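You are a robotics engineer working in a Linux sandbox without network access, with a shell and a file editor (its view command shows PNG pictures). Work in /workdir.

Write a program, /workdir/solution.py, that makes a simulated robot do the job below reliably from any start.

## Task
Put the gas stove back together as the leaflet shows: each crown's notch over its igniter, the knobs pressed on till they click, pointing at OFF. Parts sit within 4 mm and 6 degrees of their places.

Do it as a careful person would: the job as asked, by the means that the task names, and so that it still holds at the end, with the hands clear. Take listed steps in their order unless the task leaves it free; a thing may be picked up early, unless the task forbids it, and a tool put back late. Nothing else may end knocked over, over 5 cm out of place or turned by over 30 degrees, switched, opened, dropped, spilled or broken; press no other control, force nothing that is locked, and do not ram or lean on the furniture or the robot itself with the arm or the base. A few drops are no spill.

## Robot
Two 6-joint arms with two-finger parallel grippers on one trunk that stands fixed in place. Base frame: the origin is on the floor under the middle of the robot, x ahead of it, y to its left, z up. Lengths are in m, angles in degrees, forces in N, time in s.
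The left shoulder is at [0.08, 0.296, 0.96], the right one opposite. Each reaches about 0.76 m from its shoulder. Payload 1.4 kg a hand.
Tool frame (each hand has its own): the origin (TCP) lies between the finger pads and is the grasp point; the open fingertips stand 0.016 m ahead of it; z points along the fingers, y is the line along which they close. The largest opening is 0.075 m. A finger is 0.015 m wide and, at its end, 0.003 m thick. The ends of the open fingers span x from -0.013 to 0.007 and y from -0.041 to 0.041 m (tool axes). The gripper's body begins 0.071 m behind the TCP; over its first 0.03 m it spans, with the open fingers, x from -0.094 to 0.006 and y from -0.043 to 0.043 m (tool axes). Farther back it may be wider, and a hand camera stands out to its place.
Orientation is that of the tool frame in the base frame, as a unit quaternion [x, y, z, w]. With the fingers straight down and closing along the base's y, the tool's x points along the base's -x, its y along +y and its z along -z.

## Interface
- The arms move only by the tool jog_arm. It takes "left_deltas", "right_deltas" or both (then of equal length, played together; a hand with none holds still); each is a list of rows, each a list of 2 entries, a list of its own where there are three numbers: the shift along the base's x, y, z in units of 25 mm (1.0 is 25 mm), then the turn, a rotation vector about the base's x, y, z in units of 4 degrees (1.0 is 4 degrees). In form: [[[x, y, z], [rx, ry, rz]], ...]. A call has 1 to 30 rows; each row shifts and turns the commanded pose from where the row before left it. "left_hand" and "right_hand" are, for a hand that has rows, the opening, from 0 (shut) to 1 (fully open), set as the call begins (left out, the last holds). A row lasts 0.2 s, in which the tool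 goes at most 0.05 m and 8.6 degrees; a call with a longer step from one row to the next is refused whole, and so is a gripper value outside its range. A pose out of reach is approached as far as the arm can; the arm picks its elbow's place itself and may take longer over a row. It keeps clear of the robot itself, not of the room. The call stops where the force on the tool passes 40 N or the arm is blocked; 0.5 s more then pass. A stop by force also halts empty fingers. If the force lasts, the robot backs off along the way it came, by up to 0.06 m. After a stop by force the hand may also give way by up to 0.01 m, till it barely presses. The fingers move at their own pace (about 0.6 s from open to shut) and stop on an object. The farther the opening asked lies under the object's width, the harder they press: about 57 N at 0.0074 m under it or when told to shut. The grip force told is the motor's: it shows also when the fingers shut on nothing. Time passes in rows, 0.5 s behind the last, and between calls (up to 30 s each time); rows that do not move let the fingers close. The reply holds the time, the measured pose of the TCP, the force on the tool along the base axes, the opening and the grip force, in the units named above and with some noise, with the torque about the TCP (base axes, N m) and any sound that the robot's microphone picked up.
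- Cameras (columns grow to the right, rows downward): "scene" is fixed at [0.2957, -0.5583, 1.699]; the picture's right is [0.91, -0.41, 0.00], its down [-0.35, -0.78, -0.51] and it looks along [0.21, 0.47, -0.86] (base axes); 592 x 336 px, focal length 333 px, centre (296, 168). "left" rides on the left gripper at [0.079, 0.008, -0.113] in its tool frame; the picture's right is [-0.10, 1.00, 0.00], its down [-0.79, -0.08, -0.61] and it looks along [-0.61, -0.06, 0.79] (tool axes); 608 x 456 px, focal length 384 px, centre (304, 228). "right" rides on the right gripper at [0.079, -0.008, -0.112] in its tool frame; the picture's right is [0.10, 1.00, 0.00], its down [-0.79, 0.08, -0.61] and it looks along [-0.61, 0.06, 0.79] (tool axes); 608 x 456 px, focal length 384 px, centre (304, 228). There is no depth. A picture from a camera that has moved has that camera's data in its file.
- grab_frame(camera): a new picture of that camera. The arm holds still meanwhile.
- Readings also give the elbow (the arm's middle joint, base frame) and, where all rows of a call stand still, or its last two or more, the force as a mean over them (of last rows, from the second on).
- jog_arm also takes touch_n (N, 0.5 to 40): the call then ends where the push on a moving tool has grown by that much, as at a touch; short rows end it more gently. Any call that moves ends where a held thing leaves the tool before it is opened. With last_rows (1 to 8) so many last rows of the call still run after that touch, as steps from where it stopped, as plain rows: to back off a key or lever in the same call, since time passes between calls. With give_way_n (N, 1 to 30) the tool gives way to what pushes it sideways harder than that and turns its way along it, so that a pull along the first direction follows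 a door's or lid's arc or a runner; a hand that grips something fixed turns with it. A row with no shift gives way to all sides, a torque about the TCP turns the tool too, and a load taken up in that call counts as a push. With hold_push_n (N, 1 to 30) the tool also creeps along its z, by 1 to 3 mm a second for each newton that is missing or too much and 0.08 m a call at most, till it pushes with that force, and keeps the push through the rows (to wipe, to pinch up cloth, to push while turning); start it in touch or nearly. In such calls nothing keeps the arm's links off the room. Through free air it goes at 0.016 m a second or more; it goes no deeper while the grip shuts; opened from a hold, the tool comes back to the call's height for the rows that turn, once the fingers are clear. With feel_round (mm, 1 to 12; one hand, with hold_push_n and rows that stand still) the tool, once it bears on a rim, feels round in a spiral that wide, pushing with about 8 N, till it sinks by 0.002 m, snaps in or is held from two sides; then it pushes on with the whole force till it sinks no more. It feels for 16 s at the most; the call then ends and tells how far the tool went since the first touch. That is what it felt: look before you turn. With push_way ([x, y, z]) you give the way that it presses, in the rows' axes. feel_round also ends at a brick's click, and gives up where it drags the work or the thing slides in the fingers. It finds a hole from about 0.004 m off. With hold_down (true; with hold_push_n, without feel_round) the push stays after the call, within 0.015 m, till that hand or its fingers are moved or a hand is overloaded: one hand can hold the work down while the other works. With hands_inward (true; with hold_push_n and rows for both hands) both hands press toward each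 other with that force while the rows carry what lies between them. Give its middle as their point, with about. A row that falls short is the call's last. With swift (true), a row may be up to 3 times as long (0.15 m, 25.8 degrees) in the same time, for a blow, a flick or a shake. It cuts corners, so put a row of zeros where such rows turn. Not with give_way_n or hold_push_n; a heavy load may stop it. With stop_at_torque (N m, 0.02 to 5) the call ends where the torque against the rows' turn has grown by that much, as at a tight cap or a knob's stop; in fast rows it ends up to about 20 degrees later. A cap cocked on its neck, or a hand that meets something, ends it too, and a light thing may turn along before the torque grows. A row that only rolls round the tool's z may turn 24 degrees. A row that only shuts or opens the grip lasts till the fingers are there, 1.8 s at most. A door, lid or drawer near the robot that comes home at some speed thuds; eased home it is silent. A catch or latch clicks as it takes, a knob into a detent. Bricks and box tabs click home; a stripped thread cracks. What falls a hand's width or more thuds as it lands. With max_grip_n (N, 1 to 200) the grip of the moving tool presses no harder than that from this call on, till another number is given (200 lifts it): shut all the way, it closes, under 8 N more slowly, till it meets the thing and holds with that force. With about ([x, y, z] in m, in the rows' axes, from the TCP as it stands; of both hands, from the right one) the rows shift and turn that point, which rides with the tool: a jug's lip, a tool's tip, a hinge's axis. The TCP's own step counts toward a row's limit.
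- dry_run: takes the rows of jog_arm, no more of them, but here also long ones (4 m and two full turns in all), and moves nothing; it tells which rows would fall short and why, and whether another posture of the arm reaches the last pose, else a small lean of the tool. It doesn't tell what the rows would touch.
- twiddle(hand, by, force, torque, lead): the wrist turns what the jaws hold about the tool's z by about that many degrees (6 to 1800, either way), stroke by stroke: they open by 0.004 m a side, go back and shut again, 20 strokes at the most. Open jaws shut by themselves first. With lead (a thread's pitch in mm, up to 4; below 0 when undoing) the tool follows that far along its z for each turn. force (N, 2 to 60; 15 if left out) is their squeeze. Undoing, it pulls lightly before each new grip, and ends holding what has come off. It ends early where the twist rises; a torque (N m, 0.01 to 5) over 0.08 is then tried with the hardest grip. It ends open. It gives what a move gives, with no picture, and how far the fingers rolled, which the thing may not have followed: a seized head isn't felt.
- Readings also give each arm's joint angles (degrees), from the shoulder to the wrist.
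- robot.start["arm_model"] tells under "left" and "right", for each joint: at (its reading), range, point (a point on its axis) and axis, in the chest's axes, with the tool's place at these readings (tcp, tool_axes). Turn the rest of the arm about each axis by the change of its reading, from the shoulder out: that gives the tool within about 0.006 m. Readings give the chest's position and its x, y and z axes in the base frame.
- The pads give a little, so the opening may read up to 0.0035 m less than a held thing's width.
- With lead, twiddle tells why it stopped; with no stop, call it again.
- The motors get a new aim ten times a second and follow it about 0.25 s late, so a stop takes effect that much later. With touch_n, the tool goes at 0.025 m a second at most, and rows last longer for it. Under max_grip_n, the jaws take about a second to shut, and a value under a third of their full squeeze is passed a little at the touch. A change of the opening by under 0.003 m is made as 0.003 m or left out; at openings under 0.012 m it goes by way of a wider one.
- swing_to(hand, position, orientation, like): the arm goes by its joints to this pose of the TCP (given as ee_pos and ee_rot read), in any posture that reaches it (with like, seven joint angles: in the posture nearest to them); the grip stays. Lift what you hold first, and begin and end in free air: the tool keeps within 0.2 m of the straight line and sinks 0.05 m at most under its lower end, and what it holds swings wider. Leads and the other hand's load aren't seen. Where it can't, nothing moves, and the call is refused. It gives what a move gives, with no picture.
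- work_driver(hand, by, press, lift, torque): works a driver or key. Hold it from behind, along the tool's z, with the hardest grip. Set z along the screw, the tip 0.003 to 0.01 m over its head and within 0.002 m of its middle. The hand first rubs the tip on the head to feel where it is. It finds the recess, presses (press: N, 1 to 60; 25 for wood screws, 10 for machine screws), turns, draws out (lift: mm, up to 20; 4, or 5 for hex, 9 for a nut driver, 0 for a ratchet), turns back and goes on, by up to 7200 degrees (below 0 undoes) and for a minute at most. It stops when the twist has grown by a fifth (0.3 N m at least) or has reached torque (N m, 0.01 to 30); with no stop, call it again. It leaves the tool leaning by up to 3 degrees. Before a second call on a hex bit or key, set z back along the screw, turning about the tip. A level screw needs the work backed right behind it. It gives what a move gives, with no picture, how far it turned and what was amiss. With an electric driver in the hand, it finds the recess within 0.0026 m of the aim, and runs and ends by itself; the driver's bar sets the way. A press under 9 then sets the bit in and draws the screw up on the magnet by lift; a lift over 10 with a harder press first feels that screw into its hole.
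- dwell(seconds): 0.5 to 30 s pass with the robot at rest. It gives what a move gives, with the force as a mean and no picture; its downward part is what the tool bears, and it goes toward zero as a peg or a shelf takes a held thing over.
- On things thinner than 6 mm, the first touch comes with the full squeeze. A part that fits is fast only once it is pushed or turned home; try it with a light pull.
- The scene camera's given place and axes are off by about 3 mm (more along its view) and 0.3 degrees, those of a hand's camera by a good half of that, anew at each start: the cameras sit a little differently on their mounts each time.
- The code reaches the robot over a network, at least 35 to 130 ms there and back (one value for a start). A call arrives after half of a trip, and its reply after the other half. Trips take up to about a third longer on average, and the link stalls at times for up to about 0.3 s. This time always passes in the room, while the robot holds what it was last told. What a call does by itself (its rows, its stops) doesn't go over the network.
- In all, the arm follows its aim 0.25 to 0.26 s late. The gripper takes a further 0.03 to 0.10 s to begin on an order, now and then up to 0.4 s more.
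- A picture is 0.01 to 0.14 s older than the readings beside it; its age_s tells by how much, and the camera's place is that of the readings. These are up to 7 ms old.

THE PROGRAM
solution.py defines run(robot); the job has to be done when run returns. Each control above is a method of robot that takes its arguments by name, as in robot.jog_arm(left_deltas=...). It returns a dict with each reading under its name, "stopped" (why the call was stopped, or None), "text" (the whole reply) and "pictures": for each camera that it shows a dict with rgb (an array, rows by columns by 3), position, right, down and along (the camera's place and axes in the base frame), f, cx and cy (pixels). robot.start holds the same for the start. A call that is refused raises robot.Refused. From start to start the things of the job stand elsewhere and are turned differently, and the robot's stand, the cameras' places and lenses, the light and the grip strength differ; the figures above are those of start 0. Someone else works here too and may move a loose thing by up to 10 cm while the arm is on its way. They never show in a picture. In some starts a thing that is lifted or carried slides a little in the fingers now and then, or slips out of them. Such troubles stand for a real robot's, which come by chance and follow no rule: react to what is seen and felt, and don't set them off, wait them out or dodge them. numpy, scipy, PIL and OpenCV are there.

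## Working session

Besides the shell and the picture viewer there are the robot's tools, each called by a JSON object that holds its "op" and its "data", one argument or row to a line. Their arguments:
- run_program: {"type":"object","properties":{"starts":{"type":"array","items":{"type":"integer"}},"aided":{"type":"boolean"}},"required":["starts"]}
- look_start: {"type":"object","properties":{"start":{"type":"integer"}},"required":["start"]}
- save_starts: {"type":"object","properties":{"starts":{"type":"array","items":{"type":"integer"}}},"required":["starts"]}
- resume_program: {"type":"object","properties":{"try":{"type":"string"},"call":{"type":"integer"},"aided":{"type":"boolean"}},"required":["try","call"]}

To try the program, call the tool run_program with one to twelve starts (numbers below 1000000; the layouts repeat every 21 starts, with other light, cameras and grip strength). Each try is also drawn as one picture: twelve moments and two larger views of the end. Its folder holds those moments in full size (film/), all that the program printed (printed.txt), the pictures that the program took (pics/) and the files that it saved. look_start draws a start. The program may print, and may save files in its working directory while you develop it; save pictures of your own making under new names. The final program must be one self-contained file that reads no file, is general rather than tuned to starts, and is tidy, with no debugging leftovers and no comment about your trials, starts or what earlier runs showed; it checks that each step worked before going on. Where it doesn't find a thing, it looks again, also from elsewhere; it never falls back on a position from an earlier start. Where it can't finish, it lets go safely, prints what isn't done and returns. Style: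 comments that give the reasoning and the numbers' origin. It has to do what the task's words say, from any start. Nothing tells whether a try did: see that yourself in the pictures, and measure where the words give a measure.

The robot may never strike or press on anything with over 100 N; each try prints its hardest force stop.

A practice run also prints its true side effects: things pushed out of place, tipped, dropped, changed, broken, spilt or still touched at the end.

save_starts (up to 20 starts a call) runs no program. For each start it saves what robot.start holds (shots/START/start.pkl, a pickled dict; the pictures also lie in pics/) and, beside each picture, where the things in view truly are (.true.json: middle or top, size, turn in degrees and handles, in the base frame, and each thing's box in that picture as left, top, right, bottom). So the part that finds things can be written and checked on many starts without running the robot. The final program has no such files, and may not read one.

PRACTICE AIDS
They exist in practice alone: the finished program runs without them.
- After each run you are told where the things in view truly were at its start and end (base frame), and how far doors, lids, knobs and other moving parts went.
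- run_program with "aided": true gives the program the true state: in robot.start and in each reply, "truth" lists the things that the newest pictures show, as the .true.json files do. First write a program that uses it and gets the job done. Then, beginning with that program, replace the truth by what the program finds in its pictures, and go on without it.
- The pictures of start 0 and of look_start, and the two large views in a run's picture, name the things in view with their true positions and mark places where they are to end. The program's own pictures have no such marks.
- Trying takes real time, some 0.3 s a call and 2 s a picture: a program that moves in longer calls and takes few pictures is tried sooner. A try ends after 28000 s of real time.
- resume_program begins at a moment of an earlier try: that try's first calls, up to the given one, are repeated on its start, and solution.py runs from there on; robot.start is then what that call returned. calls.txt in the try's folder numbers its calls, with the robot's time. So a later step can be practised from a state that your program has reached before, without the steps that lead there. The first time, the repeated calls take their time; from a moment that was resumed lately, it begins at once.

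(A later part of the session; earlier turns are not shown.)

```bash
cd /workdir; for d in runs/027_*; do echo == $d; grep -n "mount\|DROP\|FLIP\|fallen\|GAVE\|stub\|TIP\|   as\|put back" $d/trace.txt | cut -c1-210 | head -150; done | head -330
```

```text
== runs/027_start10
2:[44] == mount large crown 0
27:[85] == mount medium crown 2
52:[134] == mount small crown 1
53:[136]   FLIP small crown
62:[153] TIP (431.8 -307.4 813.4 | 16.4 -128.7 83.8) q [-31.  60.  93.  58. -62.  56.]
65:[168]   fallen fit 0.77 1.00 clar 0.52 over 180 (422.1 -335.2 741.0 | -0.6 0.1 12.6)
66:[170]   fallen fit 0.75 1.00 clar 0.13 over 180 (421.6 -335.3 740.9 | -0.2 0.0 9.6)
67:[170] fallen small crown (431.4 -307.0 813.8 | 16.5 -128.8 84.0) -> (422.1 -335.2 743.7 | 0.0 0.0 12.6)
68:[170]    as overturned 180 truth []
77:[189] TIP (431.8 -307.4 813.4 | 110.5 24.1 -36.8) q [-30.  57.  96.  55. -61.  59.]
80:[204]   fallen fit 0.60 1.00 clar 0.08  (525.3 -491.8 740.5 | 32.8 47.3 -1.3)
81:[206]   fallen fit 0.62 1.00 clar 0.05  (627.6 -426.2 759.2 | -26.9 25.7 31.0)
82:[208]   fallen fit 0.55 1.00 clar 0.88  (706.7 -574.5 804.0 | 2.1 -39.8 11.4)
83:[210]   fallen fit 0.42 1.00 clar 0.22  (668.6 -431.5 781.4 | 20.7 33.6 62.4)
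84:[212]   fallen fit 0.56 1.00 clar 0.01  (683.4 -431.0 768.5 | -15.1 41.0 -89.6)
85:[212] fallen small crown (432.2 -307.6 813.4 | 110.6 24.0 -36.9) -> None
86:[212]    as upright truth [([428, -351, 754], -154.0, 'tilt', 42)]
87:[222]   fallen fit 0.54 1.00 clar 0.02  (448.2 -166.0 779.9 | 34.5 16.1 136.9)
88:[224]   fallen fit 0.91 1.00 clar 1.77  (425.4 -343.7 747.2 | -13.3 55.3 -144.7)
89:[226]   fallen fit 0.62 1.00 clar 0.21  (425.5 -343.9 746.5 | 33.9 25.7 -20.1)
90:[226] fallen small crown (432.2 -307.6 813.4 | 110.6 24.0 -36.9) -> (425.4 -343.7 747.2 | -13.3 55.3 -144.7)
91:[226]    as upright truth [([428, -351, 754], -154.0, 'tilt', 42)]
124:[283] == mount large crown 0
125:[297]   fallen fit 0.84 1.00 clar 1.46  (676.6 80.2 796.0 | 0.1 -0.1 -82.1)
126:[299]   fallen fit 0.78 1.00 clar 1.41  (675.6 78.1 796.0 | 0.2 -0.5 -83.1)
127:[299] fallen large crown (675.3 80.4 797.3 | 0.1 -0.1 -81.7) -> (676.6 80.2 796.0 | 0.1 -0.1 -82.1)
128:[299]    as upright truth [([676, 78, 805], -82.0, 'tilt', 0)]
157:[347] == mount large cap 0
166:[369]   stub False el 12
168:[370]   DROP large cap 11 34 (494.3 -46.9 833.1 | -0.3 -0.3 7.4)
170:[372] put back False
172:[378]   fallen fit 0.63 1.00 clar 0.00  (493.1 -50.4 742.3 | -8.3 0.1 0.6)
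173:[380]   fallen fit 0.68 1.00 clar 0.00  (495.2 -53.8 736.8 | -5.9 -5.1 1.7)
174:[380] fallen large cap (521.2 -40.7 843.3 | -1.6 -2.1 12.7) -> (495.2 -53.8 736.8 | -5.9 -5.1 1.7)
175:[380]    as upright truth [([494, -49, 746], -106.0, 'tilt', 0)]
176:[380] !! GAVE UP the large cap is out of reach
177:[380] == mount medium cap 2
186:[402]   stub False el 12
188:[403]   DROP medium cap 10 25 (516.6 -204.3 824.6 | -0.2 -0.1 -3.6)
189:[405] put back False
191:[411]   fallen fit 0.56 1.00 clar 0.00  (784.9 -189.0 821.7 | -4.8 -5.5 -8.7)
192:[413]   fallen fit 0.55 1.00 clar 0.00  (860.1 -203.3 801.3 | 0.2 4.2 9.6)
193:[415]   fallen fit 0.50 1.00 clar 0.00  (830.6 -164.4 787.8 | -2.1 -3.5 -2.6)
194:[415] fallen medium cap (552.6 -205.6 834.8 | 0.2 -1.8 -6.2) -> None
195:[415]    as upright truth [([521, -208, 746], 74.0, 'tilt', 0)]
204:[439]   stub False el 13
222:[467] == mount small cap 1
231:[487]   stub False el 12
233:[488]   DROP small cap 14 40 (557.3 -432.3 831.7 | -1.0 0.5 8.1)
234:[490] put back False
236:[496]   fallen fit 0.87 1.00 clar 0.00  (554.4 -433.6 742.2 | -0.4 -2.3 0.5)
237:[498]   fallen fit 0.96 1.00 clar 0.00  (552.8 -433.1 743.2 | -0.5 -0.2 -0.0)
238:[498] fallen small cap (567.6 -403.1 839.8 | -1.1 -0.9 11.7) -> (552.8 -433.1 743.7 | 0.0 0.0 -0.0)
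239:[498]    as upright truth [([551, -434, 746], -164.0, 'tilt', 0)]
248:[514]   stub False el 13
269:[541] == mount pan support 0
305:[604] == mount pan support 2
330:[653] == mount pan support 1
375:[755] == mount knob 0
385:[778]   DROP knob 16 41 (433.4 -130.1 815.8 | 0.4 0.2 -23.4)
386:[780] put back False
388:[786]   fallen fit 0.95 1.00 clar 0.00 over 95 (435.6 -125.5 741.2 | -1.2 3.1 65.5)
389:[788]   fallen fit 0.92 1.00 clar 0.00 over 95 (435.4 -125.6 743.8 | -1.6 3.0 66.5)
390:[788] fallen knob (437.4 -122.4 813.6 | 0.6 0.1 -30.3) -> (435.6 -125.5 743.7 | 0.0 0.0 65.5)
391:[788]    as overturned 95 truth [([390, 119, 751], 175.0, 'tilt', 0), ([434, -134, 758], -24.0, 'tilt', 94), ([511, 441, 751], 41.0, 'tilt', 0)]
400:[803] TIP (425.1 -318.6 765.6 | 72.0 54.8 -85.8) q [-30.  49. 104.  39. -40.  71.]
403:[818]   fallen fit 0.85 1.00 clar 2.87  (418.3 -345.5 742.3 | -0.4 -0.6 158.7)
404:[820]   fallen fit 0.91 1.00 clar 1.54  (419.1 -344.9 742.0 | -10.8 -22.2 169.3)
405:[822]   fallen fit 0.85 1.00 clar 2.52  (418.1 -346.5 741.9 | 0.0 -0.3 158.1)
406:[822] fallen knob (425.4 -318.9 765.3 | 72.0 54.8 -85.5) -> (418.3 -345.5 743.7 | 0.0 0.0 158.7)
407:[822]    as upright truth [([390, 119, 751], 175.0, 'tilt', 0), ([418, -346, 751], 157.0, 'tilt', 0), ([511, 441, 751], 41.0, 'tilt', 0)]
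449:[905] == mount knob 2
471:[965]   DROP knob 13 37 (465.5 -37.1 795.9 | 0.8 -0.0 -25.4)
472:[967] put back False
474:[973]   fallen fit 0.89 1.00 clar 0.00 over 126 (407.0 -19.1 741.7 | 0.5 -2.6 134.9)
475:[975]   fallen fit 0.85 1.00 clar 2.09  (386.6 122.5 745.7 | 0.8 -2.3 175.8)
476:[977]   fallen fit 0.84 0.81 clar 2.58  (388.2 120.9 745.0 | 0.1 -2.5 176.6)
477:[977] fallen knob (472.9 -59.5 799.8 | 0.9 -0.0 -32.5) -> (386.6 122.5 743.7 | 0.0 0.0 175.8)
478:[977]    as upright truth [([390, 119, 751], 175.0, 'tilt', 0), ([567, 69, 812], -86.0, 'tilt', 0), ([412, -28, 752], 135.0, 'tilt', 126)]
520:[1068] == mount knob 1
521:[1079]   fallen fit 0.40 0.85 clar 0.06  (518.2 -39.1 778.5 | 0.1 22.5 -45.3)
522:[1081]   fallen fit 0.74 1.00 clar 0.00 over 126 (404.3 -24.5 739.6 | 1.3 -1.2 135.3)
523:[1083]   fallen fit 0.87 1.00 clar 0.00 over 126 (405.4 -24.2 744.9 | 0.7 -1.1 133.5)
524:[1083] fallen knob (387.9 117.1 743.7 | 0.0 0.0 176.3) -> (405.4 -24.2 743.7 | 0.0 0.0 133.5)
525:[1083]    as overturned 126 truth [([586, -200, 812], -86.0, 'tilt', 0), ([567, 69, 812], -86.0, 'tilt', 0), ([412, -28, 752], 135.0, 'tilt', 126)]
534:[1100] TIP (423.1 -329.9 765.9 | 72.0 54.8 -85.8) q [-32.  52. 101.  43. -43.  68.]
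535:[1102]   DROP knob 46 113 (408.8 -174.5 780.7 | -9.6 24.2 52.1)
536:[1104] put back False
538:[1110]   fallen fit 0.76 1.00 clar 0.00 over 126 (379.4 -216.8 742.6 | -0.8 -0.7 -132.0)
539:[1112]   fallen fit 0.82 1.00 clar 0.00 over 126 (378.2 -215.5 745.2 | -0.9 1.6 -133.8)
540:[1112] fallen knob (405.1 -183.6 783.1 | -8.8 27.1 44.5) -> (378.2 -215.5 743.7 | -0.0 -0.0 -133.8)
541:[1112]    as overturned 126 truth [([586, -200, 812], -86.0, 'tilt', 0), ([567, 69, 812], -86.0, 'tilt', 0), ([384, -211, 752], 47.0, 'tilt', 126)]
554:[1144]   fallen fit 0.79 1.00 clar 0.00 over 126 (405.0 -22.1 746.4 | 1.1 -1.3 -92.8)
555:[1146]   fallen fit 0.84 1.00 clar 0.00 over 126 (403.1 -21.1 747.9 | 0.3 0.2 -93.0)
556:[1146] fallen knob (404.3 -22.4 743.7 | -0.0 -0.0 -95.5) -> (403.1 -21.1 743.7 | -0.0 -0.0 -93.0)
557:[1146]    as overturned 126 truth [([586, -200, 812], -86.0, 'tilt', 0), ([567, 69, 812], -86.0, 'tilt', 0), ([405, -16, 752], 86.0, 'tilt', 126)]
566:[1165] TIP (424.2 258.9 765.9 | -64.9 59.9 77.3) q [ 21.  53. 100.  44.  44. -67.]
569:[1181]   fallen fit 0.92 1.00 clar 0.00 over 180 (423.3 299.5 733.8 | 2.4 -4.1 51.3)
570:[1183]   fallen fit 0.78 1.00 clar 2.08  (425.6 300.2 739.5 | -0.1 0.1 96.8)
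571:[1185]   fallen fit 0.82 1.00 clar 1.69  (426.0 300.3 738.5 | -9.8 -15.2 87.1)
572:[1187]   fallen fit 0.89 1.00 clar 0.00 over 180 (421.8 302.5 735.0 | 3.6 -1.5 -54.4)
573:[1187] fallen knob (424.1 259.2 766.2 | -64.9 60.1 77.5) -> (423.3 299.5 743.7 | 0.0 0.0 51.3)
574:[1187]    as overturned 180 truth [([586, -200, 812], -86.0, 'tilt', 0), ([567, 69, 812], -86.0, 'tilt', 0), ([430, 298, 751], 95.0, 'tilt', 0)]
577:[1189] put back False
579:[1195]   fallen fit 0.93 1.00 clar 0.00 over 180 (424.0 302.0 733.5 | 4.7 -4.7 -40.8)
580:[1197]   fallen fit 0.77 1.00 clar 2.08  (425.2 298.7 739.6 | 1.3 -1.1 92.2)
581:[1199]   fallen fit 0.89 1.00 clar 0.00 over 180 (423.2 299.5 732.2 | 0.8 -4.1 58.8)
582:[1199] fallen knob (423.3 299.5 743.7 | 0.0 0.0 51.3) -> (424.0 302.0 743.7 | 0.0 0.0 -40.9)
583:[1199]    as overturned 180 truth [([586, -200, 812], -86.0, 'tilt', 0), ([567, 69, 812], -86.0, 'tilt', 0), ([430, 298, 751], 95.0, 'tilt', 0)]
589:[1212] put back False
591:[1218]   fallen fit 0.88 1.00 clar 2.06  (428.4 305.1 737.9 | -11.8 -14.6 127.6)
592:[1220]   fallen fit 0.78 1.00 clar 0.00 over 180 (426.5 303.1 732.1 | -1.5 -8.5 -144.2)
593:[1222]   fallen fit 0.97 1.00 clar 0.00 over 180 (426.3 302.9 732.1 | 1.8 -3.7 5.6)
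594:[1222] fallen knob (424.0 302.0 743.7 | -0.0 0.0 -40.9) -> (426.3 302.9 743.7 | 0.0 0.0 5.6)
595:[1222]    as overturned 180 truth [([586, -200, 812], -86.0, 'tilt', 0), ([567, 69, 812], -86.0, 'tilt', 0), ([433, 302, 751], 119.0, 'tilt', 0)]
601:[1235] put back False
603:[1241]   fallen fit 0.92 1.00 clar 0.00 over 180 (440.3 298.8 732.3 | -5.1 3.0 171.9)
604:[1243]   fallen fit 0.78 1.00 clar 1.24  (443.4 296.5 738.7 | -14.7 -3.2 80.4)
605:[1245]   fallen fit 0.83 1.00 clar 0.00 over 180 (440.3 297.1 731.8 | -1.2 -0.5 59.8)
606:[1245] fallen knob (426.2 302.8 743.0 | 0.1 -0.1 5.6) -> (440.3 298.8 743.7 | 0.0 0.0 172.0)
607:[1245]    as overturned 180 truth [([586, -200, 812], -86.0, 'tilt', 0), ([567, 69, 812], -86.0, 'tilt', 0), ([447, 297, 751], 66.0, 'tilt', 0)]
610:[1247] put back False
612:[1253]   fallen fit 0.85 1.00 clar 1.75  (443.0 299.2 739.0 | -7.5 -9.2 59.9)
613:[1255]   fallen fit 0.84 1.00 clar 1.22  (443.3 296.8 737.9 | -11.6 -1.4 78.3)
614:[1255] fallen knob (440.3 298.8 743.7 | 0.0 0.0 172.0) -> (443.0 299.2 739.0 | -7.5 -9.2 59.9)
615:[1255]    as upright truth [([586, -200, 812], -86.0, 'tilt', 0), ([567, 69, 812], -86.0, 'tilt', 0), ([447, 297, 751], 66.0, 'tilt', 0)]
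== runs/027_start2
2:[44] == mount large crown 0
39:[125] == mount medium crown 2
64:[170] == mount small crown 1
109:[249] == mount large cap 0
118:[272]   stub False el 27
120:[273]   DROP large cap 7 28 (410.6 -5.3 803.6 | -1.1 -0.1 4.0)
121:[275] put back False
123:[281]   fallen fit 0.92 1.00 clar 0.00  (409.7 -6.7 746.7 | 3.3 0.6 -0.0)
124:[283]   fallen fit 0.82 1.00 clar 0.00  (409.6 -6.4 744.2 | -1.3 0.4 0.0)
125:[283] fallen large cap (420.4 10.8 815.2 | -1.9 -1.4 7.5) -> (409.7 -6.7 745.2 | 0.0 0.0 -0.0)
126:[283]    as upright truth [([408, -11, 746], -56.0, 'tilt', 0)]
135:[298]   stub False el 29
152:[319] == mount medium cap 2
161:[342]   stub False el 27
163:[343]   DROP medium cap 8 24 (444.5 -100.2 821.5 | -0.1 -0.2 -2.2)
164:[345] put back False
166:[351]   fallen fit 1.00 0.76 clar 0.00  (445.0 -99.8 742.5 | -1.6 2.3 0.0)
167:[353]   fallen fit 0.98 1.00 clar 0.00  (443.6 -97.2 740.9 | 0.9 0.1 3.9)
168:[353] fallen medium cap (484.8 -95.8 831.4 | 0.6 -1.3 -4.8) -> (445.0 -99.8 745.2 | 0.0 0.0 0.0)
169:[353]    as upright truth [([437, -108, 746], -85.0, 'tilt', 0)]
178:[368]   stub False el 28
195:[393] == mount small cap 1
204:[411]   stub False el 19
206:[412]   DROP small cap 12 41 (537.9 -412.6 844.7 | -1.1 -1.0 3.5)
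208:[414] put back False
210:[420]   fallen fit 0.91 1.00 clar 0.00  (537.3 -417.3 743.1 | 1.2 -1.9 1.6)
211:[422]   fallen fit 0.98 1.00 clar 0.00  (536.6 -415.8 742.1 | -0.5 -0.5 0.6)
212:[422] fallen small cap (559.3 -391.1 853.1 | -1.3 -2.1 6.3) -> (536.6 -415.8 745.2 | 0.0 0.0 0.6)
213:[422]    as upright truth [([525, -425, 746], -12.0, 'tilt', 0)]
223:[442]   stub False el 19
248:[478] == mount pan support 0
273:[521] == mount pan support 2
298:[580] == mount pan support 1
331:[636] == mount knob 0
341:[655]   DROP knob 23 42 (473.0 274.4 823.7 | -0.9 1.3 -125.0)
342:[657] put back False
344:[663]   fallen fit 0.84 1.00 clar 0.00 over 126 (484.6 287.8 742.6 | 1.4 -2.1 138.5)
345:[665]   fallen fit 0.95 1.00 clar 0.00 over 126 (484.1 287.2 742.4 | 3.8 -0.6 122.4)
346:[665] fallen knob (484.7 244.7 827.5 | -0.7 1.2 -117.5) -> (484.1 287.2 745.2 | 0.0 0.0 122.5)
347:[665]    as overturned 126 truth [([373, 148, 751], 1.0, 'tilt', 0), ([343, -250, 751], -37.0, 'tilt', 0), ([493, 273, 752], -43.0, 'tilt', 126)]
361:[699]   fallen fit 0.90 1.00 clar 0.00 over 126 (395.5 81.8 746.6 | -1.3 -3.1 113.2)
362:[701]   fallen fit 0.71 1.00 clar 0.00 over 126 (394.0 79.3 746.0 | 2.0 -2.0 115.7)
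363:[701] fallen knob (395.1 77.6 745.2 | 0.0 0.0 102.5) -> (395.5 81.8 745.2 | 0.0 0.0 113.2)
364:[701]    as overturned 126 truth [([373, 148, 751], 1.0, 'tilt', 0), ([343, -250, 751], -37.0, 'tilt', 0), ([397, 69, 752], -66.0, 'tilt', 126)]
373:[727] TIP (400.1 -304.4 767.3 | 66.9 58.5 -79.8) q [-30.  52. 103.  46. -42.  62.]
376:[745]   fallen fit 0.90 1.00 clar 0.00 over 180 (399.8 -335.7 734.0 | 2.6 -3.6 -172.7)
377:[747]   fallen fit 0.80 1.00 clar 0.00 over 180 (401.8 -335.9 733.9 | -1.5 -8.7 61.1)
378:[747] fallen knob (399.7 -304.2 765.4 | 66.8 58.7 -79.6) -> (399.8 -335.7 734.0 | 2.6 -3.6 -172.7)
379:[747]    as overturned 180 truth [([373, 148, 751], 1.0, 'tilt', 0), ([343, -250, 751], -37.0, 'tilt', 0), ([392, -343, 751], -118.0, 'tilt', 0)]
382:[749] put back False
384:[755]   fallen fit 0.88 1.00 clar 1.23  (402.2 -337.0 739.3 | 8.2 -8.9 -107.5)
385:[757]   fallen fit 0.84 1.00 clar 0.00 over 180 (400.0 -337.0 733.3 | -1.1 -1.2 17.5)
386:[759]   fallen fit 0.85 1.00 clar 2.10  (401.6 -337.9 739.6 | 5.9 -13.4 -119.8)
387:[759] fallen knob (399.8 -335.7 734.0 | 2.6 -3.6 -172.7) -> (402.2 -337.0 739.3 | 8.2 -8.9 -107.5)
388:[759]    as upright truth [([373, 148, 751], 1.0, 'tilt', 0), ([343, -250, 751], -37.0, 'tilt', 0), ([392, -343, 751], -118.0, 'tilt', 0)]
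430:[839] == mount knob 2
440:[859]   DROP knob 6 26 (360.0 -236.3 788.1 | 0.5 -0.6 -40.5)
441:[861] put back False
443:[867]   fallen fit 0.87 1.00 clar 0.00 over 180 (365.9 -227.9 733.6 | 1.9 -0.5 43.3)
444:[869]   fallen fit 0.85 1.00 clar 2.14  (368.8 -224.7 740.0 | 0.3 0.7 -37.7)
445:[871]   fallen fit 0.79 1.00 clar 2.52  (368.5 -228.0 740.1 | -1.4 -0.5 -44.6)
446:[871] fallen knob (370.9 -230.2 795.8 | 0.8 -0.6 -45.9) -> (368.8 -224.7 745.2 | 0.0 0.0 -37.7)
447:[871]    as upright truth [([361, -233, 751], -42.0, 'tilt', 0), ([506, 112, 812], -89.0, 'tilt', 0)]
477:[920] == mount knob 1
487:[946]   DROP knob 10 43 (376.3 133.4 818.6 | 1.3 -0.1 -3.7)
488:[948] put back False
490:[955]   fallen fit 0.92 1.00 clar 0.00 over 180 (360.7 97.9 735.8 | -1.4 0.3 -30.4)
491:[957]   fallen fit 0.84 1.00 clar 0.22  (362.9 95.4 741.1 | -0.1 1.0 -61.4)
492:[959]   fallen fit 0.80 1.00 clar 0.96  (364.1 95.9 743.6 | 0.1 -0.9 -57.0)
493:[959] fallen knob (376.7 117.7 817.4 | 1.2 -0.2 -8.1) -> (364.1 95.9 745.2 | 0.0 0.0 -57.0)
494:[959]    as upright truth [([362, 91, 751], -58.0, 'tilt', 0), ([510, -158, 812], -89.0, 'tilt', 0), ([506, 112, 812], -89.0, 'tilt', 0)]
== runs/027_start4
2:[46] == mount large crown 0
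27:[88] == mount medium crown 2
52:[139] == mount small crown 1
53:[141]   FLIP small crown
62:[160] TIP (369.7 -392.7 818.5 | -60.7 -129.3 99.6) q [-50.  54. 105.  57. -59.  50.]
65:[176]   fallen fit 0.77 1.00 clar 1.77 over 180 (352.8 -417.6 746.3 | -0.6 0.1 -58.4)
66:[178]   fallen fit 0.75 1.00 clar 0.43 over 180 (353.1 -417.1 745.5 | -0.1 0.6 111.7)
67:[178] fallen small crown (369.4 -392.4 818.1 | -60.8 -129.0 99.7) -> (352.8 -417.6 748.8 | 0.0 0.0 -58.4)
68:[178]    as overturned 180 truth []
77:[196] TIP (369.7 -392.7 818.5 | -47.7 -130.2 95.6) q [-50.  53. 106.  56. -58.  51.]
80:[211]   fallen fit 0.64 1.00 clar 0.50  (363.6 -423.4 748.5 | 32.2 38.7 93.4)
81:[213]   fallen fit 0.59 1.00 clar 0.39  (362.7 -422.1 749.8 | 6.9 43.1 38.1)
82:[213] fallen small crown (369.4 -392.4 818.3 | -47.8 -130.1 95.2) -> (363.6 -423.4 748.5 | 32.2 38.7 93.4)
83:[213]    as upright truth [([377, -422, 753], -27.0, 'tilt', 42)]
86:[215] put back False
88:[221]   fallen fit 0.81 1.00 clar 0.61  (360.8 -422.7 752.5 | -14.6 39.7 -18.0)
89:[223]   fallen fit 0.85 1.00 clar 0.25  (361.7 -421.9 752.3 | -14.7 39.8 -18.2)
90:[223] fallen small crown (363.6 -423.4 748.5 | 32.2 38.7 93.4) -> (360.8 -422.7 752.5 | -14.6 39.7 -18.0)
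91:[223]    as upright truth [([377, -422, 753], -27.0, 'tilt', 42)]
136:[303] == mount large cap 0
145:[324]   stub False el 28
147:[325]   DROP large cap 14 32 (458.0 -1.2 830.3 | -0.3 -0.4 17.9)
148:[327] put back False
150:[333]   fallen fit 0.66 1.00 clar 0.00  (711.1 -96.4 808.2 | 12.9 7.1 2.8)
151:[336]   fallen fit 0.54 0.69 clar 0.00  (840.8 -209.8 767.5 | -3.9 18.1 -3.8)
152:[338]   fallen fit 0.25 1.00 clar 0.00  (713.4 -97.0 810.5 | 18.5 5.9 2.3)
153:[340]   fallen fit 0.55 1.00 clar 0.00  (913.5 -223.7 757.7 | 0.5 -8.0 1.3)
154:[342]   fallen fit 0.23 1.00 clar 0.00  (709.3 -103.2 808.7 | 13.1 3.0 2.4)
155:[342] fallen large cap (493.7 6.8 840.6 | -1.3 -1.6 25.4) -> None
156:[342]    as upright truth [([417, -2, 747], 9.0, 'tilt', 180)]
157:[352]   fallen fit 0.62 0.91 clar 0.00  (482.5 260.6 769.2 | -10.4 -0.9 1.4)
158:[355]   fallen fit 0.58 0.61 clar 0.00  (400.0 7.5 744.4 | 8.4 10.0 0.9)
159:[357]   fallen fit 0.00 1.00 clar 0.00  (602.7 314.7 745.1 | 12.2 12.0 2.7)
160:[359]   fallen fit 0.66 0.52 clar 0.00  (401.4 5.4 748.3 | -3.4 8.9 1.8)
161:[361]   fallen fit 1.00 1.00 clar 0.00  (405.1 -2.4 747.2 | 0.0 0.7 -0.1)
162:[361] fallen large cap (493.7 6.8 840.6 | -1.3 -1.6 25.4) -> None
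163:[361]    as upright truth [([417, -2, 747], 9.0, 'tilt', 180)]
164:[392]   fallen fit 0.00 1.00 clar 0.00  (407.4 -0.9 749.0 | 0.5 0.5 1.7)
165:[394]   fallen fit 0.00 1.00 clar 0.00  (407.7 -0.6 749.3 | 0.0 0.0 -0.0)
166:[396]   fallen fit 0.00 1.00 clar 0.00  (407.6 -1.9 748.9 | 0.9 0.6 1.8)
167:[398]   fallen fit 0.00 1.00 clar 0.00  (407.3 -1.6 749.5 | 0.4 0.6 1.7)
168:[400]   fallen fit 0.00 1.00 clar 0.00  (406.7 -1.3 749.1 | 0.9 0.6 0.0)
169:[400] fallen large cap (404.0 -0.9 748.8 | 0.0 0.0 2.0) -> None
170:[400]    as upright truth [([417, -2, 747], 9.0, 'tilt', 180)]
171:[404]   fallen fit 0.64 1.00 clar 0.00  (825.9 -299.7 855.2 | -3.2 2.9 -5.6)
172:[406]   fallen fit 0.55 1.00 clar 0.00  (909.9 -148.4 752.3 | -13.4 11.2 -2.6)
173:[406] fallen large cap (805.7 -310.2 748.8 | 0.0 0.0 0.0) -> None
174:[406]    as upright truth []
183:[450]   stub True el 29
184:[450] put back True
192:[474] put back False
194:[480]   fallen fit 0.00 1.00 clar 0.00  (411.1 -4.8 748.9 | 0.4 0.8 -0.5)
195:[482]   fallen fit 0.00 1.00 clar 0.00  (411.1 -4.4 749.1 | -0.1 -0.0 -0.0)
196:[484]   fallen fit 0.00 1.00 clar 0.00  (411.2 -5.5 748.7 | 0.7 0.6 -0.2)
197:[486]   fallen fit 1.00 1.00 clar 0.00  (410.8 -5.1 748.6 | 0.4 0.0 -1.3)
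198:[488]   fallen fit 0.00 1.00 clar 0.00  (410.0 -4.1 748.6 | 0.8 0.3 0.0)
199:[488] fallen large cap (411.1 -4.9 754.6 | -0.3 0.0 -0.5) -> None
200:[488]    as upright truth [([420, -6, 747], 11.0, 'tilt', 180)]
202:[495]   fallen fit 0.76 0.49 clar 0.00  (375.6 -93.2 744.9 | 18.9 12.8 1.8)
203:[498]   fallen fit 0.98 1.00 clar 0.00  (409.6 -5.7 747.8 | -0.1 0.4 2.7)
204:[500]   fallen fit 0.00 1.00 clar 0.00  (410.4 -4.8 748.7 | 0.7 0.9 -0.1)
205:[502]   fallen fit 0.17 0.69 clar 0.00  (223.3 106.6 754.0 | -10.8 7.0 -2.5)
206:[504]   fallen fit 0.00 1.00 clar 0.00  (410.5 -4.6 748.8 | 0.7 0.1 -0.0)
207:[504] fallen large cap (215.7 95.1 748.8 | 0.0 0.0 -2.3) -> None
208:[504]    as upright truth [([420, -6, 747], 11.0, 'tilt', 180)]
209:[514]   fallen fit 0.00 1.00 clar 0.00  (411.0 -4.3 748.9 | 0.7 0.5 -0.5)
210:[516]   fallen fit 0.00 1.00 clar 0.00  (411.1 -4.5 748.9 | -0.1 -0.1 0.0)
211:[518]   fallen fit 0.00 1.00 clar 0.00  (411.3 -5.4 748.7 | 0.7 0.6 -0.5)
212:[520]   fallen fit 0.00 1.00 clar 0.00  (410.4 -4.7 748.9 | 0.4 0.0 -0.5)
213:[522]   fallen fit 1.00 1.00 clar 0.00  (410.9 -4.8 748.4 | 0.9 -0.3 -0.5)
214:[522] fallen large cap (411.1 -4.9 754.6 | -0.3 0.0 -0.5) -> None
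215:[522]    as upright truth [([420, -6, 747], 11.0, 'tilt', 180)]
224:[565]   stub True el 28
225:[565] put back True
233:[591] put back False
235:[597]   fallen fit 0.69 1.00 clar 0.00  (448.9 29.1 747.6 | 2.0 1.1 -8.4)
236:[599]   fallen fit 0.74 1.00 clar 0.00  (449.6 31.2 744.2 | 3.3 1.8 1.5)
237:[599] fallen large cap (414.7 -10.6 749.9 | 0.2 -0.1 1.7) -> (449.6 31.2 748.8 | 0.0 0.0 1.5)
238:[599]    as upright truth [([459, 26, 747], -2.0, 'tilt', 180)]
239:[599] !! GAVE UP the large cap is out of reach
240:[599] == mount medium cap 2
249:[640]   stub False el 32
251:[641]   DROP medium cap 14 26 (504.6 -261.5 830.3 | -0.3 -0.0 12.3)
252:[643] put back False
254:[649]   fallen fit 0.57 0.87 clar 0.00  (734.3 -254.0 792.2 | 2.1 -4.0 3.1)
255:[651]   fallen fit 0.31 1.00 clar 0.00  (737.5 -258.6 793.0 | 6.9 -2.1 3.3)
256:[654]   fallen fit 0.49 1.00 clar 0.00  (668.1 -353.4 756.3 | 13.2 6.6 6.5)
257:[656]   fallen fit 0.62 1.00 clar 0.00  (825.2 -259.5 799.6 | 12.0 1.8 4.1)
258:[658]   fallen fit 0.59 0.74 clar 0.00  (829.7 -258.7 799.8 | 26.3 -8.0 1.4)
259:[658] fallen medium cap (545.7 -236.7 841.5 | 0.0 -1.8 15.0) -> None
260:[658]    as upright truth [([514, -300, 747], -118.0, 'tilt', 180)]
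261:[665]   fallen fit 0.63 1.00 clar 0.00  (761.4 -772.0 756.2 | -2.1 1.8 -11.4)
262:[667]   fallen fit 0.75 1.00 clar 0.00  (760.6 -746.5 824.5 | 3.0 -5.4 -3.2)
263:[667] fallen medium cap (774.0 -732.5 748.8 | 0.0 0.0 -0.0) -> None
264:[667]    as upright truth [([514, -300, 747], -118.0, 'tilt', 180)]
265:[672]   fallen fit 0.57 1.00 clar 0.00  (883.1 -257.2 775.0 | 9.5 -4.6 8.9)
266:[672] fallen medium cap (892.9 -302.7 748.8 | 0.0 0.0 0.0) -> None
267:[672]    as upright truth [([514, -300, 747], -118.0, 'tilt', 180)]
276:[694]   stub True el 27
277:[694] put back True
288:[722] TIP (373.1 -335.4 817.9 | -110.4 9.9 19.9) q [ 27.  50. 110.  52.  58. -52.]
291:[737]   fallen fit 1.00 1.00 clar 0.00  (360.9 -282.5 747.1 | -1.2 -1.7 0.5)
292:[739]   fallen fit 1.00 1.00 clar 0.00  (361.8 -281.1 744.9 | -0.2 0.1 4.7)
293:[739] fallen medium cap (373.5 -335.1 818.2 | -110.5 10.0 19.6) -> (360.9 -282.5 748.8 | 0.0 0.0 0.5)
294:[739]    as upright truth [([371, -283, 746], 106.0, 'tilt', 0)]
303:[756]   stub False el 33
320:[778] == mount small cap 1
329:[798]   stub False el 23
331:[799]   DROP small cap 16 44 (511.3 -444.1 851.3 | -1.2 0.2 14.6)
333:[801] put back False
335:[807]   fallen fit 1.00 0.74 clar 0.00  (485.1 -488.6 748.1 | 0.6 0.7 -1.3)
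336:[809]   fallen fit 0.36 0.21 clar 0.00  (538.6 -418.0 856.6 | -1.9 1.2 18.5)
337:[811]   fallen fit 0.98 1.00 clar 0.00  (483.4 -486.8 744.7 | -0.6 0.5 1.4)
338:[811] fallen small cap (538.8 -417.2 858.2 | -1.7 -1.0 18.5) -> (485.1 -488.6 748.8 | 0.0 0.0 -1.3)
339:[811]    as upright truth []
348:[828]   stub True el 23
349:[828] put back True
360:[856] TIP (373.1 -335.4 817.9 | -73.3 105.2 81.3) q [ 28.  52. 110.  53.  59. -51.]
363:[873]   fallen fit 1.00 1.00 clar 0.00  (363.9 -314.2 748.0 | -1.0 2.4 -2.6)
364:[875]   fallen fit 0.94 1.00 clar 0.00  (366.0 -312.6 745.5 | 0.3 -0.4 -1.2)
365:[875] fallen small cap (373.6 -335.8 816.7 | -73.8 105.0 81.3) -> (363.9 -314.2 748.8 | 0.0 0.0 -2.6)
366:[875]    as upright truth [([374, -314, 746], 143.0, 'tilt', 0)]
375:[892]   stub False el 23
397:[915] == mount pan support 0
422:[955] == mount pan support 2
447:[1007] == mount pan support 1
480:[1066] == mount knob 0
490:[1087]   DROP knob 12 37 (381.7 205.4 804.8 | -0.6 0.7 -154.6)
491:[1089] put back False
493:[1095]   fallen fit 1.00 1.00 clar 2.12  (374.1 224.5 747.1 | 1.2 1.9 -144.7)
```

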